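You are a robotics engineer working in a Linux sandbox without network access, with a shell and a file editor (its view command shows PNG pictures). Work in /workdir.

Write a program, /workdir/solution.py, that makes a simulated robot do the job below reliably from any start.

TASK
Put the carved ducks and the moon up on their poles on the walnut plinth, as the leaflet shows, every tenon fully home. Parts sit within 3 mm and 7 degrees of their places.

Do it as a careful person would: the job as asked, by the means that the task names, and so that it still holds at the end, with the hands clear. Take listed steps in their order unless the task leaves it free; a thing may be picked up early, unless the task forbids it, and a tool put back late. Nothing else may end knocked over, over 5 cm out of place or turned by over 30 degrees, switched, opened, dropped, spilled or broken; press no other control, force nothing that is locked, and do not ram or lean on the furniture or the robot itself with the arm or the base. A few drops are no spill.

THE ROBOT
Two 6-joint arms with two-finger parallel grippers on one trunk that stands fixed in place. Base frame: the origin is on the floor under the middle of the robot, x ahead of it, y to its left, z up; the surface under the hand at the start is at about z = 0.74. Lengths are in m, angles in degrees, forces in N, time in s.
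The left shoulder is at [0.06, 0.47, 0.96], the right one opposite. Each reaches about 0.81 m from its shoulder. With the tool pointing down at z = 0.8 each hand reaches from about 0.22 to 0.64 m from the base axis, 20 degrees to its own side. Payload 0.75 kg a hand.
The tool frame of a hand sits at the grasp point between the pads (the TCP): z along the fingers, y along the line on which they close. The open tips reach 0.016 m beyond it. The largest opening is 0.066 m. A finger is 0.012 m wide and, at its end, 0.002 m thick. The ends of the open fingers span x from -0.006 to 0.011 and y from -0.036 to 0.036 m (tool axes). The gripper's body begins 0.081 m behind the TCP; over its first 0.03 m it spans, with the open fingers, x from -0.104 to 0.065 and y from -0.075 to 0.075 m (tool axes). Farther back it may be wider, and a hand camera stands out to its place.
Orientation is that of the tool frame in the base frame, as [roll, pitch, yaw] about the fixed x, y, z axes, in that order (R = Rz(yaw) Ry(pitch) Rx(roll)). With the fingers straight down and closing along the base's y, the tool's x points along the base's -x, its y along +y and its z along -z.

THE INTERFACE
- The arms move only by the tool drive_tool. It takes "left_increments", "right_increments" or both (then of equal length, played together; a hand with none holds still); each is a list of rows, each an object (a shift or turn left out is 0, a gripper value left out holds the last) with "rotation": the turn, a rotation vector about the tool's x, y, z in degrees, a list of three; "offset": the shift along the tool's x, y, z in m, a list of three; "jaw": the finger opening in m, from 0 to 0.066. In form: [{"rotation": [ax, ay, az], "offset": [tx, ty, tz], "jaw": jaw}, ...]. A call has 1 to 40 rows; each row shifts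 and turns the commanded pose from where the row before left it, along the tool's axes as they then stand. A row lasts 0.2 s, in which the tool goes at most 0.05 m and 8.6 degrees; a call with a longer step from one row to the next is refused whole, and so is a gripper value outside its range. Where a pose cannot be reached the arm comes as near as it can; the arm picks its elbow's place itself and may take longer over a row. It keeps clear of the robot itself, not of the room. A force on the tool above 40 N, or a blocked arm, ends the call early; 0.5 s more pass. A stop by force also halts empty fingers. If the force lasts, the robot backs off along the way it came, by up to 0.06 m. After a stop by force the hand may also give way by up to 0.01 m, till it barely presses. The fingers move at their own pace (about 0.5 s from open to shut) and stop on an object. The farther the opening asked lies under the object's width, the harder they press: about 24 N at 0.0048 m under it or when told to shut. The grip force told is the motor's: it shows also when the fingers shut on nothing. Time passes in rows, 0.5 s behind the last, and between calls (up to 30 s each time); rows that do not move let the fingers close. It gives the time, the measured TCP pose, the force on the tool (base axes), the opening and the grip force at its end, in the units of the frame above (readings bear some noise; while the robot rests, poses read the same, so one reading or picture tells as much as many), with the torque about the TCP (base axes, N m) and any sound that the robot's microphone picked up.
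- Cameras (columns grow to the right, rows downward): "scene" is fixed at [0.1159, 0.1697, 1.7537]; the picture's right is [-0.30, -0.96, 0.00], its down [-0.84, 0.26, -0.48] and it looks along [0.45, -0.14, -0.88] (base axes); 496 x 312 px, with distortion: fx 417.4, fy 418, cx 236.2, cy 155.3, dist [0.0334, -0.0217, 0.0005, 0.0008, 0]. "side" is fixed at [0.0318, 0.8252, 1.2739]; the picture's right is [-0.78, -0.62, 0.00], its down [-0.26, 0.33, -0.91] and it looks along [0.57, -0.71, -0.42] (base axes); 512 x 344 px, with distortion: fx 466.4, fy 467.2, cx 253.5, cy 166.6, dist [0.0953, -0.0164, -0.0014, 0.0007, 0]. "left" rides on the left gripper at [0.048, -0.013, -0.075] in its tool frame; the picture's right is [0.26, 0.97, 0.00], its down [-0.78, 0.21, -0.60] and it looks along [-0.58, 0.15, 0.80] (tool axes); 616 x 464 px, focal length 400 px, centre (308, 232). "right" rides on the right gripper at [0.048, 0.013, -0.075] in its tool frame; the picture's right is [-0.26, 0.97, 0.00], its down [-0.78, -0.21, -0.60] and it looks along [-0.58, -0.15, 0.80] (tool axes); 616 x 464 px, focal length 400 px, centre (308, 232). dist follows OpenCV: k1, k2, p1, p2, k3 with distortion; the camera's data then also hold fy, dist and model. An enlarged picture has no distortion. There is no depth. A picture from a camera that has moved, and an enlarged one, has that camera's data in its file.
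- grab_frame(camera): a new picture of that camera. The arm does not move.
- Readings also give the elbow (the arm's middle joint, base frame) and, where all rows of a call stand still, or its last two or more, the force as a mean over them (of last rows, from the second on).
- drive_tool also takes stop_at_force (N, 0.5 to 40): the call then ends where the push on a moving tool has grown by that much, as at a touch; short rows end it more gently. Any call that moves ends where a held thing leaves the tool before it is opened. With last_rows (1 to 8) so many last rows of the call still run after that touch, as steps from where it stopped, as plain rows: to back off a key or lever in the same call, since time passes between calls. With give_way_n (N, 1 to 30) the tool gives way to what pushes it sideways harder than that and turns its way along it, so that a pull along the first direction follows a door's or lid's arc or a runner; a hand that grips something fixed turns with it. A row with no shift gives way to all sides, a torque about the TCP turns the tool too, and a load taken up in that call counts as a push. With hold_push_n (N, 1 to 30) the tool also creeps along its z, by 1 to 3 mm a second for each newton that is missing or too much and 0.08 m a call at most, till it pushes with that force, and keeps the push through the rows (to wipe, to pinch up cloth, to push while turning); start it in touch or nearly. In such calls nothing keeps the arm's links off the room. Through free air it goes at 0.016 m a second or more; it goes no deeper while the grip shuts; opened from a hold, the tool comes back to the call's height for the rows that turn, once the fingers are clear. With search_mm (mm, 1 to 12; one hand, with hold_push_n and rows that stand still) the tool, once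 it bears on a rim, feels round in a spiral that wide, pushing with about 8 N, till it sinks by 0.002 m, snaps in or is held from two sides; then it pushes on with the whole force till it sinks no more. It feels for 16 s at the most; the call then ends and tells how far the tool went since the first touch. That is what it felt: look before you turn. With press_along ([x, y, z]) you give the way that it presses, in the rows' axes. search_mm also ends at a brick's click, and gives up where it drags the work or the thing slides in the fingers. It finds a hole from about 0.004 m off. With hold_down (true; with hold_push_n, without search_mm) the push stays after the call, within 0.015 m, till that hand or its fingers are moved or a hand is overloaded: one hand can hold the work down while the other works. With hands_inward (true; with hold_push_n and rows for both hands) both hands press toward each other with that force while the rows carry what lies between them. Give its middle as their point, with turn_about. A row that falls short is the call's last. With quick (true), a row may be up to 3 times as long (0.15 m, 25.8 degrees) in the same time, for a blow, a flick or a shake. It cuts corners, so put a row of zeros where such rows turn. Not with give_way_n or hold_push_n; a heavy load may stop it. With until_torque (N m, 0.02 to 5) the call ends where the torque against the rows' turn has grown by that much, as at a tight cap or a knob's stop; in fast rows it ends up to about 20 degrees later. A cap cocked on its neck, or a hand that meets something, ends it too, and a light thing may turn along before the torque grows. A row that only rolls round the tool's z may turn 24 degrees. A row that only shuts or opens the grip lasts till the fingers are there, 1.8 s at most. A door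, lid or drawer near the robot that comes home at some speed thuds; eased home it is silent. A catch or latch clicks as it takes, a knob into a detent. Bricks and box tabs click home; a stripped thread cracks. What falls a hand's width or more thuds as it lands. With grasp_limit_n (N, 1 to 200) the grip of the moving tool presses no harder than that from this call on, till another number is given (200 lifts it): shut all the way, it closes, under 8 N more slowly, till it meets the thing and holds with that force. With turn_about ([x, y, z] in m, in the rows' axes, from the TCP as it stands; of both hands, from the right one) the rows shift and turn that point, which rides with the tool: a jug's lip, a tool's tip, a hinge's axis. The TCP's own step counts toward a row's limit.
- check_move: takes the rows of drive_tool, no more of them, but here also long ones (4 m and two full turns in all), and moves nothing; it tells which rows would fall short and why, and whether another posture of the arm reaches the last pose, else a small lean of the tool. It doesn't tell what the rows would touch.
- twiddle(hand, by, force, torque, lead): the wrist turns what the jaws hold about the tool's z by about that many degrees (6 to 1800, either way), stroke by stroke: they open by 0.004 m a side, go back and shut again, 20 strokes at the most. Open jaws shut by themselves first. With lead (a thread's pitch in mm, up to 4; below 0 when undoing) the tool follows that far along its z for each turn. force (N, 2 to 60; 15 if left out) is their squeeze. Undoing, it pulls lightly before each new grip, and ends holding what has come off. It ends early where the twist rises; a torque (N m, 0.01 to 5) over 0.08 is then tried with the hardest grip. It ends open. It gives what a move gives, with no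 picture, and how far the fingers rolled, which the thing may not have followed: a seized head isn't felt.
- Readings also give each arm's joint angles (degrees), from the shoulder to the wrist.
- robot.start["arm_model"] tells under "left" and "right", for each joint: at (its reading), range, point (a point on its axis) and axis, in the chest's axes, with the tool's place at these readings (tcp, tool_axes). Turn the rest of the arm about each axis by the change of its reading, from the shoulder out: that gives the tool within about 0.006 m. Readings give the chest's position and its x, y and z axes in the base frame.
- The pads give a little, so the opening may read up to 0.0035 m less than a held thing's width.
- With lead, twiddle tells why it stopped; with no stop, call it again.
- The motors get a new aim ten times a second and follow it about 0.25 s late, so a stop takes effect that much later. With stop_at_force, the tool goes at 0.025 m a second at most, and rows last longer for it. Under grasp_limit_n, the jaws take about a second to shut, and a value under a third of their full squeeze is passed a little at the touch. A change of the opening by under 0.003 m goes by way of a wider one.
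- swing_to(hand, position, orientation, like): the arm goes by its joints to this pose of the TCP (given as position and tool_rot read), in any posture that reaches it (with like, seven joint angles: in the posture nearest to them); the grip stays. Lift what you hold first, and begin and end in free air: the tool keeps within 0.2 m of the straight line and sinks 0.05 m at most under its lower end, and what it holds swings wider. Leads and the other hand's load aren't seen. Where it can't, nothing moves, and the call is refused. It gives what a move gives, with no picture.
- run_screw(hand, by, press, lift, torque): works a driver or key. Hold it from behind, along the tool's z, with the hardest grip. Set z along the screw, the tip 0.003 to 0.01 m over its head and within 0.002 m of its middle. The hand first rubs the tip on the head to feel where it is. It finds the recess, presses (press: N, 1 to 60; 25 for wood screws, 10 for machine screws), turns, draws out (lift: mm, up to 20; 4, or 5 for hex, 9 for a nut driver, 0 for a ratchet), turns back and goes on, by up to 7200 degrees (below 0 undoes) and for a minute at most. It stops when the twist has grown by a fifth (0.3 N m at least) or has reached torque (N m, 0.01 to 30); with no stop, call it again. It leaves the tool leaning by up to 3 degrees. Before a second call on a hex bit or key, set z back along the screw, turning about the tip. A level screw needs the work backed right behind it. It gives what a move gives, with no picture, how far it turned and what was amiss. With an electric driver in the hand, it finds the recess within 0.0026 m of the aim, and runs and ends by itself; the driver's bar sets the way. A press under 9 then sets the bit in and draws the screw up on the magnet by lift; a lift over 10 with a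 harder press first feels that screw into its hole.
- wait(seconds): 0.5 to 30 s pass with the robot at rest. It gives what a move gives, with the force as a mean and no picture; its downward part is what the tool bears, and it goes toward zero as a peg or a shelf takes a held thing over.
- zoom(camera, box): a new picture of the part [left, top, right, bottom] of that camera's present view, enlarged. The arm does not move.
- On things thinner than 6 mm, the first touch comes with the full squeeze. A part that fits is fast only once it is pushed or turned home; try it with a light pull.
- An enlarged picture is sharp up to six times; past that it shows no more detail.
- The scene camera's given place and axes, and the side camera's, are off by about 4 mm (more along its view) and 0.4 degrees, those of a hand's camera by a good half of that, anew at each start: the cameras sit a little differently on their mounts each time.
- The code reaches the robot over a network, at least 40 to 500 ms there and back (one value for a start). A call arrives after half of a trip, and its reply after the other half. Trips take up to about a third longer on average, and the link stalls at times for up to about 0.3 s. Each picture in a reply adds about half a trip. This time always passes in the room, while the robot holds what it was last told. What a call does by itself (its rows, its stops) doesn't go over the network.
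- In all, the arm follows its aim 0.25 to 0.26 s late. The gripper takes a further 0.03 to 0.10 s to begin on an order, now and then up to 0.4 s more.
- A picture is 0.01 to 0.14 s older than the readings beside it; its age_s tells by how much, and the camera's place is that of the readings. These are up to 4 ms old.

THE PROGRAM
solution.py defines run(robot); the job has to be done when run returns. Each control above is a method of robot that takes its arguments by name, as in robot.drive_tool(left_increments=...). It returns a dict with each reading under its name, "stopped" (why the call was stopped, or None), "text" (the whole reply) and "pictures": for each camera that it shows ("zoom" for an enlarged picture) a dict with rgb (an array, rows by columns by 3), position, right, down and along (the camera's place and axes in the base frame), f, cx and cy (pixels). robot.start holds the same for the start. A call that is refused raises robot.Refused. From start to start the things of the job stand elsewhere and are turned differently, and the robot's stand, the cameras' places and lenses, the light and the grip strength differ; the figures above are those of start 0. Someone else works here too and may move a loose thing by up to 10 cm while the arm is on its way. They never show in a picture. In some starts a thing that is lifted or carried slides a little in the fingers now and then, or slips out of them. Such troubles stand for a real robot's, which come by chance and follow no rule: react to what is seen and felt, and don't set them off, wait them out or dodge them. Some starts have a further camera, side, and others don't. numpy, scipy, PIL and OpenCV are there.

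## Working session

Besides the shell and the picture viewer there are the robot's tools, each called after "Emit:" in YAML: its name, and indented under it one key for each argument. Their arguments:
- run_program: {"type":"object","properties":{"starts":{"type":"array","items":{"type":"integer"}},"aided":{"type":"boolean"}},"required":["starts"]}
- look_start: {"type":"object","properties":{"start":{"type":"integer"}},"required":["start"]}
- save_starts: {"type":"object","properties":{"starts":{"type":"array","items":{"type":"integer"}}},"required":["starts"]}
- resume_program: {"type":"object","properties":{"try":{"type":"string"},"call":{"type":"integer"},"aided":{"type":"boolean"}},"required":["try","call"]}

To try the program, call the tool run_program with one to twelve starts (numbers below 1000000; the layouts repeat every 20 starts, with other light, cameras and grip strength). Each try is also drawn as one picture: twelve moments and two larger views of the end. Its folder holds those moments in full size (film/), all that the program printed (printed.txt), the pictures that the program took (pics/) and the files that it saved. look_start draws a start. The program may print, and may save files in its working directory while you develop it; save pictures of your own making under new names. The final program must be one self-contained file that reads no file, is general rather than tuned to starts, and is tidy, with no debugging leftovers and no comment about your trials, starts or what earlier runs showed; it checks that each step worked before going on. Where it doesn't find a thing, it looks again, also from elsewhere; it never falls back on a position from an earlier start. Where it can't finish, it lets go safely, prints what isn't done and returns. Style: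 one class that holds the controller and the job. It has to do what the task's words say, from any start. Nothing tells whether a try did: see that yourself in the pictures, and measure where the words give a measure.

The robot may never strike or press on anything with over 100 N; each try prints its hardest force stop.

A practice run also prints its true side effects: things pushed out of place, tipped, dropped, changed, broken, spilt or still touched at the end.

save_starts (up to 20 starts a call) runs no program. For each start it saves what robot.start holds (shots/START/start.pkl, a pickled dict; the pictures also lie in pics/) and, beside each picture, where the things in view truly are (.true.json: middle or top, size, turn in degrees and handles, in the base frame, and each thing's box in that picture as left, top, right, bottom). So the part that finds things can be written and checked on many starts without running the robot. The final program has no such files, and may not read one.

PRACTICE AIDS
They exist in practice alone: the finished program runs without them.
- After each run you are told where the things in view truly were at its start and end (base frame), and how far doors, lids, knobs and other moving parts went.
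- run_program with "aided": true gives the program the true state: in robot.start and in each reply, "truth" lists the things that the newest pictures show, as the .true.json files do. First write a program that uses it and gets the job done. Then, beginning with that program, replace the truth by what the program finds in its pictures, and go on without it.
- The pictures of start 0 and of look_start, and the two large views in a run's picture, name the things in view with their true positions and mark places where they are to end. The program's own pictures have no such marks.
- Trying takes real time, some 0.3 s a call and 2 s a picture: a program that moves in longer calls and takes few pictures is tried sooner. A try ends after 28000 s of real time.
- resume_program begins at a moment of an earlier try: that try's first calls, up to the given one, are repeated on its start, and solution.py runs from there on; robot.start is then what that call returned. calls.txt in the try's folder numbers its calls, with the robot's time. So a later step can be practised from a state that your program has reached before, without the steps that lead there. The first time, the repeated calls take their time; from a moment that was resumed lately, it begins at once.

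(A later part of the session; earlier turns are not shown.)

```bash
cd /workdir && cat src/b_tkinds.py src/c_vision.py
```

```text
# ---------------------------------------------------------------- the kinds of parts, and how to hold them

TILTS = range(-180, 180, 15)
PAD = np.array([0.0035, 0, 0.009])
SPARE = 0.012
BACK_OFF = 0.035
LIFT, LOW_LIFT = 0.032, 0.012
BOARD_AT_HAND = 0.465
OPEN_GROUND = np.array([0.37, 0.14, TABLE_HEIGHT])
OPEN_SPOTS = ((350, 30), (360, 80), (360, 150), (360, 220))


def grip(point, rotation, width, cost, depth=6):
    """The tool's pose in a part's frame, with the middle of the pads on a point of the part."""
    return Record(pose=pose(rotation, (np.array(point) - rotation @ [3.5, 0, depth]) * MM), width=width * MM,
                  point=point, cost=cost, fits=None)


def touches():
    """The poses in which the shut fingers rest on the origin with the lowest part of their tips."""
    tips, found = box((-1.2, 8.55), (-2, 2), [16]) * MM, []
    for heading, tilt, roll in product(range(-120, 121, 15), range(0, 76, 15), range(0, 360, 90)):
        rotation = attitude(heading, tilt, 0, roll)
        corners = tips @ rotation.T
        lowest = corners[corners[:, 2] < corners[:, 2].min() + 0.1 * MM].mean(0)
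        found.append(Record(pose=pose(rotation, -lowest), width=-SPARE, point=None, cost=tilt / 60, fits=True))
    return found


def backed(tool, distance=BACK_OFF):
    return shifted(tool, -tool[:3, 2] * distance)


def cheapest(ways):
    return sorted((way for way in ways if way.cost < np.inf), key=lambda way: way.cost)


def about_x(degrees):
    return turn([degrees * DEG, 0, 0])


def lying(form, rotation):
    """The pose in which a shape, turned so, touches the table under the base frame's origin."""
    middle, lowest = rotation @ form.centre, (form.corners @ rotation[2]).min()
    return pose(rotation, [-middle[0], -middle[1], TABLE_HEIGHT - lowest])


def part_kind(form, grips, twins, joint):
    """A part with its grips, its symmetries, the length of its joint and the turns in which it may lie."""
    faces, downs = ConvexHull(form.corners).equations, []
    heights = -faces[:, :3] @ form.middle.mean(0) - faces[:, 3]
    for face in faces[np.argsort(heights)[:np.sum(heights < 1.3 * heights.min())], :3]:
        if all(face @ twin[:3, :3] @ down < 0.88 for down, twin in product(downs, twins)):
            downs.append(face)
    return Record(form=form, grips=grips, twins=twins, joint=joint * MM,
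                  rests=[Rotation.align_vectors([-UP], [down])[0].as_matrix() for down in downs])


def pole_kind(length):
    grips = [grip((0, 0, z), attitude(heading, tilt), *((19, 0.6) if heading % 90 else (16, 0)))
             for z, heading, tilt in product(np.linspace(10, length - 10, length // 18 + 1), range(0, 360, 45), TILTS)]
    grips += [grip((0, 0, length * share), attitude(heading, tilt), 19 if heading % 90 else 16, 1.5, 12)
              for share, heading, tilt in product((0.3, 0.5, 0.7), range(0, 360, 45), TILTS)]
    twins = [spot(yaw=yaw) @ flip for yaw in range(0, 360, 90)
             for flip in (pose(), pose(about_x(180), UP * length * MM))]
    return part_kind(pole_shape(length), grips, twins, POLE_TENON)


def moon_kind():
    grips = [grip((0, 0, 23), attitude(heading, tilt), 17.6, cost, depth)
             for heading, tilt, (depth, cost) in product((0, 180), TILTS, ((8, 0.2), (16, 0.5), (24, 1.5)))]
    grips += [grip((0, 0, 23.2), turn([0, across * DEG, 0]) @ attitude(heading, tilt), 51, 2, 11)
              for across, heading, tilt in product((-50, -25, 0, 25, 50), (90, 270), TILTS)]
    return part_kind(moon_shape(), grips, [pose(), spot(yaw=180)], POLE_TENON)


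def body_kind():
    grips = [grip((x, 0, z), about_x(90) @ attitude(heading, tilt), 28, cost, 10)
             for (x, z, cost), heading, tilt in product(((-11.5, 13.7, 2.5), (26, 15.4, 0.8)), (0, 180), TILTS)]
    grips += [grip((x, 0, 14), attitude(heading, tilt), 31, abs(x - 10) / 25, 8)
              for x, heading, tilt in product((-3, 3, 10, 17, 22), (0, 180), TILTS)]
    grips += [grip((9, 0, 14), about_x(lean) @ attitude(heading, tilt), 33, 2.5, 9)
              for lean, heading, tilt in product((-67, -45, -23, 23, 45, 67), (0, 180), TILTS)]
    return part_kind(body_shape(), grips, [pose()], POLE_TENON)


def head_kind():
    grips = [grip((-3, 0, z), attitude(heading, tilt), 13, cost, depth)
             for (z, cost, depth), heading, tilt
             in product(((18, 0, 8), (24, 0, 8), (22, 1.5, 12.5)), range(0, 360, 45), TILTS)]
    grips += [grip((-1, 0, 39.5), attitude(heading, tilt), 15, 0.5, 9) for heading, tilt in product((0, 180), TILTS)]
    grips += [grip((0, 0, -8), attitude(heading, tilt), 8, 1.5, 12.5)
              for heading, tilt in product(range(0, 360, 90), TILTS)]
    return part_kind(head_shape(), grips, [pose()], HEAD_TENON)


def board_kind():
    grips = [grip((50, end * 107, 19), attitude(heading, tilt), 32, 0, 10)
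             for end, heading, tilt in product((-1, 1), (90, 270), TILTS)]
    return Record(form=board_shape(), grips=grips)


def on_plinth(hole):
    return 'plinth', spot(*HOLES[hole], PLINTH_TOP)


def on_pole(pole, yaw, mortise=BODY_MORTISE):
    return pole, spot(z=POLE_LENGTHS[pole], yaw=yaw) @ spot(-mortise)


BASES = {'plinth': plinth_shape, 'board': board_shape, 'rack': rack_shape}
WOODS = {'black': (-0.55, -0.25, -0.35), 'walnut': (-0.25, 0.05, -0.05), 'cherry': (0.1, 0.4, 0.55),
         'pale': (0.7, -0.2, -0.15)}
LEAFLET = [
    {'middle pole': on_plinth('back right'), 'longest pole': on_plinth('back middle'),
     'long pole': on_plinth('back left')},
    {'pale body': on_pole('middle pole', 180), 'moon': on_pole('longest pole', 0, 0),
     'walnut body': on_pole('long pole', 0)},
    {'short pole': on_plinth('front right'), 'shortest pole': on_plinth('front left')},
    {'black body': on_pole('short pole', 180), 'cherry body': on_pole('shortest pole', 0)},
    {f'{wood} head': (f'{wood} body', spot(*NECK_SEAT)) for wood in reversed(WOODS)}]
SEATS = {name: seat for step in LEAFLET for name, seat in step.items()}


# ---------------------------------------------------------------- edges in pictures

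def view_of(camera, picture):
    """A picture as brightness and two colour contrasts, all logarithmic so that shade matters little."""
    light = np.log(cv2.GaussianBlur(picture['rgb'].astype(np.float32), (0, 0), 0.7) + 12)
    mix = np.array([[1 / 3, 1.5, 0.75], [1 / 3, -1.5, 0.75], [1 / 3, 0, -1.5]], np.float32)
    return Record(camera=camera, tones=light @ mix, f=picture['f'], centre=np.array([picture['cx'], picture['cy']]),
                  size=np.array(picture['rgb'].shape[1::-1]), maps={}, focus=None)


def project(view, points):
    return view.f * points[..., :2] / np.maximum(points[..., 2:], 0.01) + view.centre


def outline_of(form, relative, view):
    """The edges of a shape that would show in a view, given its pose in the camera's frame."""
    toward = unit(inverse(relative)[:3, 3] - form.middle)
    one, two = (form.first * toward).sum(1), (form.second * toward).sum(1)
    rim = one * two < 0
    sharp = form.drawn | ((form.first * form.second).sum(1) < np.cos(form.crease))
    points = carry(relative, form.middle)
    pixels = project(view, points)
    facing = rim | (sharp & (np.minimum(one, two) > 0.1))
    chosen = np.nonzero(facing & (points[:, 2] > 0.03) & np.all((pixels > 4) & (pixels < view.size - 5), axis=1))[0]
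    local, points, pixels, drawn = form.middle[chosen], points[chosen], pixels[chosen], form.drawn[chosen]
    outward = unit(form.first + form.second)[chosen]
    span = (project(view, carry(relative, local + 0.01 * form.span[chosen])) - pixels) * 100
    normal = unit(span)[:, ::-1] * [1, -1]
    normal *= np.where(((project(view, carry(relative, local + outward * 1e-4)) - pixels) * normal).sum(1) < 0,
                       -1, 1)[:, None]
    length = np.linalg.norm(span, axis=1)
    return Record(local=local, pixels=pixels, span=span, normal=normal, points=points, rim=rim[chosen],
                  scale=view.f / points[:, 2], lifted=local + outward * np.where(drawn, 2, 0.15)[:, None] * MM,
                  weight=np.minimum(length / 10, 1) * np.where(rim[chosen] | drawn, 1, 0.4),
                  portion=np.ones(len(chosen)) / max(facing.sum(), 1))


def some_of(edges, chosen):
    return Record(**{key: value[chosen] for key, value in vars(edges).items()})


def pixel_rates(edges, relative, directions):
    """How fast the edges move along picture directions with a twist of their shape."""
    slope = (directions * edges.points[:, :2]).sum(1) / edges.points[:, 2]
    rate = (np.c_[directions, -slope] * edges.scale[:, None]) @ relative[:3, :3]
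    return np.c_[rate, np.cross(edges.local, rate)]


def steps_near(view, edges, reach):
    """The offsets and strengths of the four clearest steps of tone across each edge."""
    offsets = np.arange(-reach - 1.5, reach + 1.51, 0.5)
    across = edges.pixels[:, None] + edges.normal[:, None] * offsets[:, None]
    profile = 0
    for share in (-0.4, -0.2, 0, 0.2, 0.4):
        where = (across + share * edges.span[:, None]).astype(np.float32)
        profile = profile + cv2.remap(view.tones, where, None, cv2.INTER_LINEAR, borderMode=cv2.BORDER_REPLICATE) / 5
    step = np.linalg.norm(profile[:, 4:] - profile[:, :-4], axis=2)
    before, here, after = step[:, :-2], step[:, 1:-1], step[:, 2:]
    peak = np.where((here >= before) & (here > after), here, 0)
    exact = offsets[3:-3] + np.clip((before - after) / np.minimum(before - 2 * here + after, -1e-6), -1, 1) / 4
    best = np.argsort(-peak, axis=1)[:, :4]
    strength = np.take_along_axis(peak, best, 1)
    strength = np.clip((strength - 0.03) / 0.15, 0, 1) * np.sqrt(strength / (strength[:, :1] + 1e-9))
    return np.take_along_axis(exact, best, 1), strength


def edge_maps(view, shrink):
    """For eight directions, how much better than chance an edge fits at each place of the shrunk picture."""
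    if shrink not in view.maps:
        tones = cv2.resize(view.tones, None, fx=1 / shrink, fy=1 / shrink, interpolation=cv2.INTER_AREA)
        across, down = cv2.Sobel(tones, -1, 1, 0) / 4, cv2.Sobel(tones, -1, 0, 1) / 4
        size = np.sqrt((across ** 2 + down ** 2).sum(2)) + 1e-6
        focus = 1 if view.focus is None else cv2.resize(view.focus, tones.shape[1::-1], interpolation=cv2.INTER_AREA)
        maps = []
        for angle in np.arange(8) * np.pi / 8:
            part = np.linalg.norm(across * np.cos(angle) + down * np.sin(angle), axis=2)
            fit = (focus * np.minimum(part / 0.25, 1) * (part / size) ** 8).astype(np.float32)
            maps.append(cv2.GaussianBlur(cv2.dilate(fit, np.ones((3, 3))), (0, 0), 1.0))
        view.maps[shrink] = np.array(maps) - 0.8 * cv2.GaussianBlur(np.mean(maps, 0), (0, 0), 4)
    return view.maps[shrink]


def shift_scores(view, shrink, pixels, normals, weights, reach):
    """The mean fit of edges for each shift of up to reach cells."""
    key = (shrink, reach)
    if key not in view.maps:
        padded = np.pad(edge_maps(view, shrink), ((0, 0), (reach, reach), (reach, reach)))
        view.maps[key] = sliding_window_view(padded, (2 * reach + 1,) * 2, axis=(1, 2))
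    windows = view.maps[key]
    columns, rows = np.clip(np.round((pixels + 0.5) / shrink - 0.5), 0, np.array(windows.shape[2:0:-1]) - 1).T
    direction = np.round(np.arctan2(normals[:, 1], normals[:, 0]) * 8 / np.pi).astype(int) % 8
    return np.tensordot((weights / weights.sum()).astype(np.float32),
                        windows[direction, rows.astype(int), columns.astype(int)], 1)


class Setback(Exception):
    """A step did not work."""
```

```bash
cd /workdir && cat src/d_filter.py
```

```text
JOINT_PLAY = np.array([0.3, 0.4, 0.5, 0.7, 0.7, 0.7]) * DEG
FRICTION = np.array([0.3, 0.7, 0.35, 0.2, 0.15, 0.05]) * DEG
SAG = np.array([0, -0.3, -0.15, 0, 0, 0]) * DEG
SEEN, FAIR, SURE, CLEAR, PLAIN = 0.45, 0.52, 0.64, 0.72, 0.8
AWAY = 9.0


class DuckJob:
    """The controller and the job."""

    def __init__(self, robot):
        self.robot = robot
        self.reply = robot.start
        self.frames = {}
        self.state, self.cov = np.zeros(0), np.zeros((0, 0))
        self.chance, self.whim, self.leeway = np.random.default_rng(0), 0, 0
        self.lenses = {camera: view_of(camera, picture) for camera, picture in robot.start['pictures'].items()}
        self.fixed = ['scene']
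        self.wrists = {hand: wrist_shape(hand) for hand in HANDS}
        self.link = shape([box((-38, 38), (-42, 42), (-30, 320))], step=20)
        self.slab = shape([box((-400, 900), (-900, 900), (-50, 0))], step=300)
        self.trunk = trunk_shape()
        self.fences, self.views, self.mistakes, self.slots, self.tones = [], [], [], {}, {}
        self.board_drawn, self.strays = np.zeros(3), set()
        self.kinds = {name: pole_kind(length) for name, length in POLE_LENGTHS.items()}
        self.kinds |= {'moon': moon_kind(), 'board': board_kind()}
        for piece, kind in (('body', body_kind()), ('head', head_kind())):
            self.kinds |= {f'{wood} {piece}': kind for wood in WOODS}
        self.angles = {hand: self.joints(hand) for hand in HANDS}
        self.aim = {hand: self.angles[hand] + SAG for hand in HANDS}
        self.add('table', None, pose(None, UP * TABLE_HEIGHT), spread([0, 0, 2], 0))
        for camera, picture in robot.start['pictures'].items():
            if camera in HANDS:
                self.add(f'{camera} offsets', None, pose(), np.eye(6) * (2.3 * DEG) ** 2)
                self.add(f'{camera} play', None, pose(), np.diag(JOINT_PLAY ** 2))
                self.add(camera, None, pose(), spread(0, 0))
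                self.add(f'{camera} camera', camera, inverse(self.reading(camera)) @ camera_pose(picture),
                         spread([1.4, 1.4, 3], 0.25))
            else:
                self.add(f'{camera} camera', None, camera_pose(picture), spread([3, 3, 6], 0.35))
        for name in (*BASES, *SEATS):
            self.add(name, 'table', spot(z=AWAY / MM), spread(0, 0), BASES[name]() if name in BASES else self.kinds[name].form)

    # ------------------------------------------------------------ the filter: a tree of uncertain frames

    def add(self, name, parent, base, cov, form=None):
        size = len(self.state)
        self.frames[name] = Record(parent=parent, base=base, form=form, at=slice(size, size + 6))
        self.state, self.cov = np.r_[self.state, np.zeros(6)], np.pad(self.cov, (0, 6))
        self.cov[size:, size:] = cov

    def reset(self, name, parent, base, cov):
        """Forgets what was known about where a thing is."""
        frame = self.frames[name]
        frame.parent, frame.base = parent, base
        self.state[frame.at], self.cov[frame.at], self.cov[:, frame.at] = 0, 0, 0
        self.cov[frame.at, frame.at] = cov

    def loosen(self, name, millimetres, degrees, about=None):
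        """Adds doubt along the thing's own axes, or along those of another pose."""
        at = self.frames[name].at
        into = np.eye(6) if about is None else adjoint(inverse(self.place(name)) @ about)
        self.cov[at, at] += into @ spread(millimetres, degrees) @ into.T

    def attach(self, name, parent):
        """From now on the thing goes with this parent."""
        frame, change = self.frames[name], np.eye(len(self.state))
        change[frame.at] = self.rates_between(name, parent, self.state)
        frame.base, frame.parent = inverse(self.place(parent)) @ self.place(name), parent
        self.state[frame.at], self.cov = 0, change @ self.cov @ change.T

    def reading(self, hand):
        rotation = Rotation.from_euler('xyz', self.reply[f'{hand}_tool_rot'], degrees=True)
        return pose(rotation.as_matrix(), self.reply[f'{hand}_position'])

    def joints(self, hand):
        """The joint readings, made finer by the reading of the tool's pose."""
        rough = np.delete(self.reply[f'{hand}_joint angles'], 2) * DEG
        links = arm_links(hand, rough)
        rates = adjoint(inverse(links.tool)) @ links.axes
        trust = np.r_[[1 / (0.05 * MM)] * 3, [1 / (0.03 * DEG)] * 3]
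        miss = twist_of(inverse(links.tool) @ self.reading(hand))
        return rough + np.linalg.lstsq(np.r_[rates * trust[:, None], np.eye(6) / (0.05 * DEG)],
                                       np.r_[miss * trust, np.zeros(6)], rcond=None)[0]

    def joint_error(self, hand, state):
        return state[self.frames[f'{hand} offsets'].at] + state[self.frames[f'{hand} play'].at]

    def arm(self, hand, state):
        return arm_links(hand, self.angles[hand] + self.joint_error(hand, state))

    def place(self, name, state=None):
        """The pose of a frame in the base frame."""
        if name is None:
            return pose()
        state, frame = self.state if state is None else state, self.frames[name]
        below = self.arm(name, state).tool if name in HANDS else self.place(frame.parent, state)
        return below @ frame.base @ nudge(state[frame.at])

    def rates(self, name, state):
        """The twist of a frame, in the base frame, for each change of the state."""
        if name is None:
            return np.zeros((6, len(state)))
        rates = self.rates(self.frames[name].parent, state)
        if name in HANDS:
            rates[:, self.frames[f'{name} offsets'].at] = self.arm(name, state).axes
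            rates[:, self.frames[f'{name} play'].at] = self.arm(name, state).axes
        rates[:, self.frames[name].at] = adjoint(self.place(name, state))
        return rates

    def rates_between(self, name, other, state):
        return adjoint(inverse(self.place(name, state))) @ (self.rates(name, state) - self.rates(other, state))

    def doubt(self, name, other):
        """The covariance of a frame's pose against another, along its own axes."""
        rates = self.rates_between(name, other, self.state)
        return rates @ self.cov @ rates.T

    def take_in(self, reply):
        """Keeps the readings; the farther an arm has gone, the less is known of its play."""
        self.reply = reply
        for hand in HANDS:
            before, self.angles[hand] = self.angles[hand], self.joints(hand)
            gone = np.abs(self.angles[hand] - before)
            kept = np.exp(-(gone.sum() / (150 * DEG) + 0.1 * np.minimum(gone / DEG, 1)))
            at = self.frames[f'{hand} play'].at
            self.state[at] *= kept
            self.cov[at] *= kept[:, None]
            self.cov[:, at] *= kept
            self.cov[at, at] += np.diag((1 - kept ** 2) * JOINT_PLAY ** 2)
        return reply

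    def things(self):
        return [name for name, frame in self.frames.items() if frame.form]

    def holder(self, name):
        """The hand that carries a thing, or None."""
        return name if name is None or name in HANDS else self.holder(self.frames[name].parent)

    def held(self, hand):
        return next((name for name in self.things() if self.frames[name].parent == hand), None)

    def base_of(self, name):
        """The thing on the table, or in a hand, that this one stands on."""
        parent = self.frames[name].parent
        return name if parent == 'table' or parent in HANDS else self.base_of(parent)

    def is_seated(self, name):
        return name in SEATS and self.frames[name].parent == SEATS[name][0]

    def middle(self, name):
        return carry(self.place(name), self.frames[name].form.centre)

    def opening(self, hand):
        return self.reply[f'{hand}_grip_width']

    # ------------------------------------------------------------ seeing

    def screens(self, camera, state):
        """All that may hide an edge from a camera, as shape, pose and margin."""
        found = [(self.frames[name].form, self.place(name, state), 0) for name in self.things()]
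        for hand in HANDS:
            links, width = self.arm(hand, state), round(self.opening(hand) / MM * 2) / 2
            found += [(finger_shape(width), links.tool, (0.5 if hand == camera else 1.5) * MM),
                      (knuckle_shape(width), links.tool, 1.5 * MM)]
            if hand != camera:
                found += [(self.wrists[hand], links.tool, 6 * MM), (self.link, links.fore, 0),
                          (self.link, links.upper, 0)]
        return found

    def edges_of(self, view, names, state, least=3):
        """The visible edges of some things; a hand's name stands for its fingertips."""
        camera = self.place(f'{view.camera} camera', state)
        found, places = {}, {name: self.place(name, state) for name in names}
        for name in names:
            form = finger_shape(round(self.opening(name) / MM, 1)) if name in HANDS else self.frames[name].form
            edges = outline_of(form, inverse(camera) @ places[name], view)
            found[name] = some_of(edges, edges.rim & (edges.local[:, 2] > -0.025)) if name in HANDS else edges
        points = np.vstack([carry(places[name], found[name].lifted) for name in names])
        shown = np.ones(len(points), bool)
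        for form, where, margin in [] if view.camera in names else self.screens(view.camera, state):
            back = inverse(where)
            shown[shown] = ~hidden_by(form, carry(back, camera[:3, 3]), carry(back, points[shown]), margin)
        parts = np.split(shown, np.cumsum([len(found[name].weight) for name in names]))
        found = {name: some_of(found[name], part) for name, part in zip(names, parts)}
        return {name: edges for name, edges in found.items() if edges.weight.sum() > least}

    def guesses(self, view, names, count=3):
        """States, within what the filter allows, at which the things' edges meet the picture's best."""
        camera, found = f'{view.camera} camera', self.edges_of(view, names, self.state)
        if not found:
            return []
        anchor = max(found, key=lambda name: found[name].weight.sum())
        relative = inverse(self.place(camera)) @ self.place(anchor)
        edges = Record(**{key: np.concatenate([vars(part)[key] for part in found.values()])
                          for key in vars(found[anchor])})
        edges = some_of(edges, np.argsort(-edges.weight * self.chance.uniform(0.3, 1, len(edges.weight)))[:220])
        edges.local = carry(inverse(relative), edges.points)
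        rates = self.rates_between(anchor, camera, self.state)
        cov = rates @ self.cov @ rates.T + spread(0.02, 0.02)
        moves = np.stack([pixel_rates(edges, relative, np.tile(way, (len(edges.weight), 1))) for way in np.eye(2)], 1)
        shift = moves.mean(0)
        shift_cov = shift @ cov @ shift.T
        widest = 3.5 * np.sqrt(np.linalg.eigvalsh(shift_cov)[-1])
        gain = cov @ shift.T @ np.linalg.inv(shift_cov)
        rest = cov - gain @ shift @ cov
        warp = np.sqrt(max(np.einsum('nai,ij,naj->', moves, rest, moves) / len(moves), 0))
        if widest < 3 and warp < 1:
            return [self.state]
        shrink = int(np.clip(max(widest / 30, warp / 4) + 0.5, 1, 4))
        reach = int(min(widest / shrink + 2, 50))
        cells = np.moveaxis(np.mgrid[-reach:reach + 1, -reach:reach + 1][::-1], 0, 2) * shrink
        penalty = 0.004 * np.einsum('yxi,ij,yxj->yx', cells, np.linalg.inv(shift_cov + np.eye(2)), cells)
        draws = self.chance.multivariate_normal(np.zeros(6), rest, int(np.clip(8 * (warp / shrink) ** 2, 1, 150)),
                                                check_valid='ignore')
        draws[0] = 0
        ranked = []
        for twist in draws:
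            pixels = project(view, carry(relative @ nudge(twist), edges.local))
            scores = shift_scores(view, shrink, pixels, edges.normal, edges.weight, reach) - penalty
            for _ in range(2):
                row, column = np.unravel_index(scores.argmax(), scores.shape)
                ranked.append((scores[row, column], twist + gain @ cells[row, column], pixels + cells[row, column]))
                scores[max(row - 4, 0):row + 5, max(column - 4, 0):column + 5] = -1
        ranked.sort(key=lambda entry: -entry[0])
        picked = []
        for score, twist, pixels in ranked:
            if len(picked) < count and score > 0.75 * ranked[0][0] and all(
                    np.abs(pixels - other).mean() > 2 * shrink for _, other in picked):
                picked.append((twist, pixels))
        return [self.state + self.cov @ rates.T @ np.linalg.solve(cov, twist) for twist, _ in picked]

    def refine(self, view, names, state, widths=(4, 2, 1, 0.6)):
        """The filter's update by one picture, found by drawing the edges ever closer to its steps."""
        camera, size = f'{view.camera} camera', len(state)
        information, fit, pulled = np.zeros((size, size)), {}, np.zeros(size)
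        for width in widths:
            terms, start = {}, state
            for name, edges in self.edges_of(view, names, state).items():
                relative = inverse(self.place(camera, state)) @ self.place(name, state)
                sigma = np.hypot(width, 0.15 * MM * np.median(edges.scale))
                terms[name] = (edges, sigma, np.c_[pixel_rates(edges, relative, edges.normal), edges.rim],
                               self.rates_between(name, camera, state), *steps_near(view, edges, int(3 * sigma + 3)))
            swell = dict.fromkeys(terms, 0.0)
            for _ in range(4):
                information, pull, fit = np.zeros((size, size)), np.zeros(size), {}
                for name, (edges, sigma, slopes, rates, offsets, strengths) in terms.items():
                    miss = offsets - (slopes @ np.r_[rates @ (state - start), swell[name]])[:, None]
                    likely = strengths * np.exp(-0.5 * (miss / sigma) ** 2)
                    total = likely.sum(1)
                    matched = edges.weight * total / (total + 0.1)
                    fit[name] = Record(seen=edges.weight.sum(), share=matched.sum() / edges.weight.sum())
                    weighted = slopes.T * matched / (2 * sigma ** 2)
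                    normal, right = weighted @ slopes, weighted @ ((likely * offsets).sum(1) / (total + 1e-12))
                    normal[6, 6] += 1 / (0.2 ** 2 + (0.06 * MM * np.median(edges.scale)) ** 2)
                    reduced = normal[:6, :6] - np.outer(normal[6, :6], normal[6, :6]) / normal[6, 6]
                    soften = np.linalg.inv(np.eye(6) + reduced @ spread(0.08, 0.08))
                    swell[name] = (right[6] - normal[6, :6] @ rates @ (state - start)) / normal[6, 6]
                    information += rates.T @ soften @ reduced @ rates
                    pull += rates.T @ soften @ (right[:6] - normal[6, :6] * right[6] / normal[6, 6])
                pulled = np.linalg.solve(np.eye(size) + information @ self.cov,
                                         pull + information @ (start - self.state))
                state = self.state + self.cov @ pulled
        seen = sum(part.seen for part in fit.values())
        share = sum(part.seen * part.share for part in fit.values()) / max(seen, 1)
        return Record(state=state, information=information, fit=fit, share=share,
                      score=(share - 0.3) * seen - 0.25 * pulled @ self.cov @ pulled)

    def measure(self, view, names):
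        """Updates the filter with things that move together; tells how well each one in view fits."""
        tries = [self.refine(view, names, state) for state in self.guesses(view, names)]
        if not tries:
            return {}
        best = max(tries, key=lambda result: result.score)
        good = [name for name, part in best.fit.items() if part.share > SEEN]
        if good and best.score > 0:
            final = self.refine(view, good, best.state, (0.6,))
            cov = np.linalg.solve(np.eye(len(self.state)) + self.cov @ final.information, self.cov)
            self.state, self.cov = final.state, (cov + cov.T) / 2
        return {name: part.share * (best.score > 0) for name, part in best.fit.items()}

    def study(self, view):
        """Measures all that a picture shows: first what stands, then what the hands carry."""
        shares = {}
        for holder in (None, *HANDS):
            names = [name for name in self.things() if self.holder(name) == holder]
            shares.update(self.measure(view, names) if names else {})
        return shares

    def picture(self, camera, around=None, radius=0.1):
        """A new view, enlarged as far as a ball around a point allows."""
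        lens = self.lenses[camera]
        corner, size = np.zeros(2), lens.size
        if around is not None:
            point = carry(inverse(self.place(f'{camera} camera')), around)
            size = lens.size * np.clip(2 * radius * lens.f / max(point[2], 0.03) / lens.size[1], 1 / 6, 1)
            corner = np.clip(project(lens, point) - size / 2, 0, lens.size - size)
        reply = self.robot.zoom(camera=camera, box=[int(value) for value in np.r_[corner, corner + size]])
        return view_of(camera, reply['pictures']['zoom'])
```

```bash
cd /workdir && cat src/e_motion.py src/e_plan.py
```

```text
    # ------------------------------------------------------------ moving

    def drive(self, hand, stations, jaw=None, pace=1.0):
        """Takes the arm's aim through some sets of joint angles."""
        path, steps = [self.aim[hand]], []
        for end in stations:
            count, longest = 1, np.inf
            while longest > 1:
                part = np.linspace(path[-1], end, count + 1)
                tools = [arm_links(hand, joints).tool for joints in part]
                twists = [twist_of(inverse(a) @ b) for a, b in zip(tools, tools[1:])]
                longest = max(*np.linalg.norm(np.reshape(twists, (-1, 2, 3)), axis=2).max(0) / [0.045, 8.3 * DEG],
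                              np.abs(part[1] - part[0]).max() / (10 * DEG)) / pace
                count = int(count * longest) + 1
            path, steps = path + list(part[1:]), steps + twists
        rows = [{'offset': step[:3].tolist(), 'rotation': (step[3:] / DEG).tolist()} for step in steps]
        if jaw is not None:
            rows[0]['jaw'] = jaw
        for first in range(0, len(rows), 40):
            self.take_in(self.robot.drive_tool(**{f'{hand}_increments': rows[first:first + 40]}))
            stopped = self.reply['stopped'] or 'out of reach' in self.reply['text']
            self.aim[hand] = self.angles[hand] + SAG if stopped else path[min(first + 40, len(rows))]
            name = self.held(hand)
            if name and self.opening(hand) < 5 * MM:
                self.stand(name, 3, 3)
                raise Setback(f'the {name} slipped out of the fingers')
            if stopped:
                raise Setback(f'the {hand} arm was stopped on its way')

    def follow(self, hand, stations, **options):
        """Takes the arm itself through some joint readings: the aim leads by what sag and friction take."""
        aims, start, lead = [], self.angles[hand], self.aim[hand] - self.angles[hand] - SAG
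        for end in stations:
            before, lead = lead, np.where(np.abs(end - start) > 0.01 * DEG, FRICTION * np.sign(end - start), lead)
            if np.abs(lead - before).max() > 0.1 * DEG:
                aims.append(start + SAG + lead)
            aims.append(end + SAG + lead)
            start = end
        self.drive(hand, aims, **options)
        self.aim[hand] = self.angles[hand] + SAG + lead

    def solve(self, hand, tool):
        """The joint readings at which the hand truly has this pose, or None."""
        joints = posture(hand, tool)
        return None if joints is None else joints - self.joint_error(hand, self.state)

    def trace(self, hand, tools):
        """The joint readings along a list of poses."""
        stations = [self.solve(hand, tool) for tool in tools]
        if any(joints is None for joints in stations):
            raise Setback('a place is out of reach')
        return stations

    def glide(self, hand, tool, step=0.01, **options):
        self.follow(hand, self.trace(hand, line(self.place(hand), tool, step)), **options)

    def settle(self, hand, tool, way, tolerance, tries=7):
        """Comes to a pose with every joint already turning as the next move, along way, will need."""
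        wanted, onward = self.trace(hand, [tool, shifted(tool, way * 5 * MM)])
        sense = np.where(onward - wanted > -0.01 * DEG, 1, -1)
        for tried in range(tries):
            before = self.place(hand)[:3, 3] - tool[:3, 3]
            self.follow(hand, [wanted - sense * 0.3 * DEG, wanted - sense * 0.15 * DEG, wanted])
            miss = self.place(hand)[:3, 3] - tool[:3, 3]
            if np.linalg.norm(miss - way * (miss @ way) / 2) < tolerance * (1 + 0.3 * tried):
                break
            blocked = miss @ way < min(before @ way + 0.5 * MM, -MM)
            if tried and blocked and way @ self.reply[f'{hand}_contact_force'] < -13:
                return self.glide(hand, shifted(self.place(hand), miss * (tried + 1)))

    def relax(self, hand):
        """Takes the strain off the joints, so that the arm does not creep."""
        if np.abs(self.aim[hand] - self.angles[hand] - SAG).max() > 0.02 * DEG:
            self.drive(hand, [self.angles[hand] + SAG])
            self.aim[hand] = self.angles[hand] + SAG
            return True
        return False

    def set_jaws(self, hand, width):
        self.drive(hand, [self.aim[hand]], jaw=width)

    # ------------------------------------------------------------ looking

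    def look(self, cameras, around=None, radius=0.06):
        """Takes the pictures first and then studies them; tells the best fit of each thing."""
        if not any([self.relax(hand) for hand in HANDS]):
            self.take_in(self.robot.wait(seconds=0.5))
        self.views = []
        for camera in cameras:
            close = around is None or np.linalg.norm(self.place(f'{camera} camera')[:3, 3] - around) < 0.17
            self.views.append(self.picture(camera, None if close else around, radius))
        for name in self.things():
            if self.frames[name].parent in HANDS:
                self.loosen(name, [0.6, 0.3, 0.6], [1, 1.5, 1], self.place(self.holder(name)) @ pose(None, PAD))
            elif self.frames[name].parent == 'table':
                self.loosen(name, [0.15, 0.15, 0], [0, 0, 0.05])
        return self.study_all()

    def agreement(self, name, results):
        """How well a thing fits some views: the best one; if it is held, those of the hands, its own foremost."""
        hand = self.holder(name)
        shares = {view.camera: found[name] for view, found in results if name in found}
        near = [shares[camera] for camera in (hand, *HANDS) if camera in shares]
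        return np.mean(near) if hand and near else max(shares.values(), default=0)

    def study_all(self):
        results = [(view, self.study(view)) for view in self.views]
        return {name: self.agreement(name, results) for name in self.things()}

    def recall(self, name, share):
        """Seeks a thing that fits poorly near its known place in the last pictures; tells how well it fits then."""
        hand, base = self.holder(name), self.base_of(name)
        orders = [[view] for view in self.views]
        if hand:
            pads, near = self.place(hand) @ pose(None, PAD), [view for view in self.views if view.camera in HANDS]
            trials = [(base, 3, 8, pads), (base, [7, 1, 7], [5, 22, 5], pads), (base, 4, 20, pads)]
            orders = list(permutations(near))
        else:
            trials = [(base, [8, 8, 0], [0, 0, 6], None)] if base in BASES else []
            if name != base or not trials:
                trials.append((name, 0.3, 1.5, None) if self.is_seated(name)
                              else (name, [6, 6, 2], [4, 4, 6], pose(None, self.middle(name))))
        before = best = self.state, self.cov
        for (loose, *doubt), views in product(trials, orders):
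            self.state, self.cov = before[0].copy(), before[1].copy()
            self.loosen(loose, *doubt)
            names = [other for other in self.things() if self.base_of(other) == base] if loose == base else [name]
            found = self.agreement(name, [(view, self.measure(view, names)) for view in views])
            if found > max(SURE, share + 0.04):
                share, best = found, (self.state, self.cov)
            if share > (PLAIN if hand else SURE):
                break
        self.state, self.cov = best
        if best is not before:
            self.study_all()
        return share

    def orient_moon(self):
        """Tells by the last pictures where the foot of the moon is, which is round but for that."""
        frame, hub = self.frames['moon'], pose(None, UP * MOON_CENTRE * MM)
        here, cov = frame.base @ nudge(self.state[frame.at]), adjoint(hub) @ spread(1, [2, 5, 2]) @ adjoint(hub).T
        bases = [here @ hub @ pose(turn([0, angle * DEG, 0])) @ inverse(hub) for angle in range(0, 360, 15)]
        scores = [self.weigh('moon', frame.parent, base, cov) + (base is bases[0]) for base in bases]
        self.reset('moon', frame.parent, bases[np.argmax(scores)], cov)
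        self.study_all()

    def missing(self, names, cameras, around=None, radius=0.06):
        """Looks, and tells which of the named things are not where the filter has them."""
        shares = self.look(cameras, around, radius)
        lacking = [name for name in names if shares[name] < (CLEAR if self.holder(name) else SURE)
                   and self.recall(name, shares[name]) < FAIR]
        if 'moon' in self.strays & set(names) - set(lacking) and not self.is_seated('moon'):
            self.orient_moon()
        return lacking

    def see(self, names, cameras, around=None, radius=0.06):
        for name in self.missing(names, cameras, around, radius):
            if self.frames[name].parent == 'table':
                self.mistakes.append((name, self.middle(name), self.place(name)[:3, 2]))
            raise Setback(f'the {name} is not where it was')

    def weigh(self, name, parent, base, cov):
        """Puts a thing at a place on trial, and tells how well it fits the last pictures there."""
        self.reset(name, parent, base, cov)
        return sum(self.refine(view, [name], self.state, (2, 1, 0.6)).score for view in self.views)

    def tone_of(self, view, name):
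        """The colour of a thing just inside its outline."""
        edges = outline_of(self.frames[name].form, inverse(self.place(f'{view.camera} camera')) @ self.place(name), view)
        inside = (edges.pixels - edges.normal * edges.scale[:, None] * 2.5 * MM)[edges.rim]
        columns, rows = np.clip(np.round(inside), 0, view.size - 1).astype(int).T
        return np.median(view.tones[rows, columns], axis=0)

    # ------------------------------------------------------------ keeping clear

    def limbs(self, hand, joints, opening=None):
        """The shapes of an arm at these joint readings, with their poses."""
        links = arm_links(hand, joints + self.joint_error(hand, self.state))
        width = round((self.opening(hand) if opening is None else opening) / MM)
        return [(finger_shape(width), links.tool), (knuckle_shape(width), links.tool),
                (self.wrists[hand], links.tool), (self.link, links.fore)]

    def load(self, hand):
        """The shapes that a hand carries, with their poses in its frame."""
        return [(self.frames[name].form, inverse(self.place(hand)) @ self.place(name))
                for name in self.things() if self.holder(name) == hand]

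    def obstacles(self, hand=None, but=None):
        """All that stands in the room; for a given hand also the other arm with its load."""
        found = [(self.slab, self.place('table')), (self.trunk, pose())]
        found += [(form, shifted(where, -UP * self.leeway)) for form, where in self.fences]
        found += [(self.frames[name].form, self.place(name)) for name in self.things()
                  if name != but and self.holder(name) in (None, OTHER.get(hand))]
        return found + (self.limbs(OTHER[hand], self.angles[OTHER[hand]]) if hand else [])

    def travel(self, hand, goal, jaw=None, pace=1.0):
        """Goes to a set of joint readings by a way that keeps off everything."""
        obstacles, load, start = self.obstacles(hand), self.load(hand), self.angles[hand]

        def room(joints):
            limbs = self.limbs(hand, joints, max(jaw or 0, self.opening(hand)))
            return gap_between(limbs + [(form, limbs[0][1] @ where) for form, where in load], obstacles)

        ends = [(arm_links(hand, joints).tool, room(joints)) for joints in (start, goal)]

        def free(a, b):
            count = int(np.abs(b - a) @ [0.8, 0.8, 0.5, 0.2, 0.2, 0.1] / 0.025) + 2
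            for share in self.chance.permutation(np.arange(1, count + 1) / count):
                joints = a + (b - a) * share
                position = arm_links(hand, joints).tool[:3, 3]
                if room(joints) < min(0.025, *(min(gap - MM, 0.6 * gap) + 0.08 * np.linalg.norm(position - tool[:3, 3])
                                               for tool, gap in ends)):
                    return False
            return True

        def onward(joints, toward):
            tool, size = arm_links(hand, joints).tool, self.chance.uniform(0.04, 0.18)
            if self.chance.random() < 0.3:
                return joints + (toward - joints) * self.chance.uniform(0.3, 1) * [self.chance.random(), 0, 0, 1, 1, 1]
            inward, back = self.chance.uniform(-0.2, 0.8, 2)
            way = UP + inward * unit(shoulder_of(hand) - tool[:3, 3]) - back * tool[:3, 2] + self.chance.normal(0, 0.2, 3)
            found = posture(hand, shifted(tool, size * way))
            if found is None or ease_of(found) < 0 or np.abs(found - joints).max() > 60 * DEG:
                return joints + size * np.array([0, -2 - 2 * inward, 3 * inward, 0, 0, 0])
            return found

        def height(chain):
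            return arm_links(hand, chain[-1]).tool[2, 3]

        def search():
            trees = [[start]], [[goal]]
            for attempt in range(400):
                mine, theirs = trees[attempt % 2], trees[1 - attempt % 2]
                chain = max((mine[index] for index in self.chance.integers(len(mine), size=2)), key=height)
                node = onward(chain[-1], theirs[0][0])
                if len(chain) < 6 and ease_of(node) > -2 and free(chain[-1], node):
                    mine.append(chain + [node])
                    nearest = min(theirs, key=lambda chain: np.abs(chain[-1] - node)[1:3].sum())
                    for other in (nearest, max(theirs, key=height)):
                        if free(node, other[-1]):
                            return (mine[-1] + other[::-1])[::1 - 2 * (attempt % 2)]
            raise Setback(f'no free way was found for the {hand} arm')

        way = [start, goal] if free(start, goal) else search()
        for index in range(len(way) - 2, 0, -1) if len(way) > 3 else ():
            if free(way[index - 1], way[index + 1]):
                del way[index]
        self.follow(hand, way[1:] + [goal], jaw=jaw, pace=pace)

    def park(self, hand):
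        self.travel(hand, self.solve(hand, pose(attitude(0, 10), [0.27, -0.47 * HANDS[hand], 1.03])))

    def watch(self, hand, target, names, rise=30, distance=0.25):
        """Brings a hand's camera to where it best sees some things around a point; tells whether it could."""
        mount, options = self.frames[f'{hand} camera'].base, []
        sight = unit(np.array([0, -0.36, 1]))
        for heading, tilt, roll in product(range(-135, 136, 15), range(-15, 106, 15), (0, 180)):
            rotation = attitude(heading, tilt, 0, roll)
            ray = rotation @ mount[:3, :3] @ sight
            steep = np.arcsin(-ray[2]) / DEG
            for far in distance * np.array([1, 1.3, 1.6, 2.0]) if abs(steep - rise) < 25 else ():
                joints = self.solve(hand, pose(rotation, target - rotation @ carry(mount, sight * far)))
                if joints is not None and ease_of(joints) > 0:
                    cost = (abs(steep - rise) / 40 + np.log(far / distance)
                            + 0.1 * np.abs(joints - self.angles[hand]).sum() + self.whim * self.chance.random())
                    options.append((cost, joints))
        obstacles, here, ranked = self.obstacles(hand), self.angles[hand], []
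        for cost, joints in sorted(options, key=lambda option: option[0]):
            if gap_between(self.limbs(hand, joints, OPEN), obstacles, 0.05) >= 0.05:
                self.angles[hand] = joints
                found = self.edges_of(self.lenses[hand], names, self.state, 0)
                self.angles[hand] = here
                shown = [np.sum(np.linalg.norm(carry(self.place(name), edges.local) - target, axis=1) < 0.04)
                         for name, edges in found.items()]
                ranked.append((cost - np.sum(np.log(np.r_[shown, np.zeros(len(names) - len(shown))] + 2)), joints))
                if len(ranked) == 25:
                    break
        if ranked:
            self.travel(hand, min(ranked, key=lambda option: option[0])[1], OPEN)
        return bool(ranked)
```

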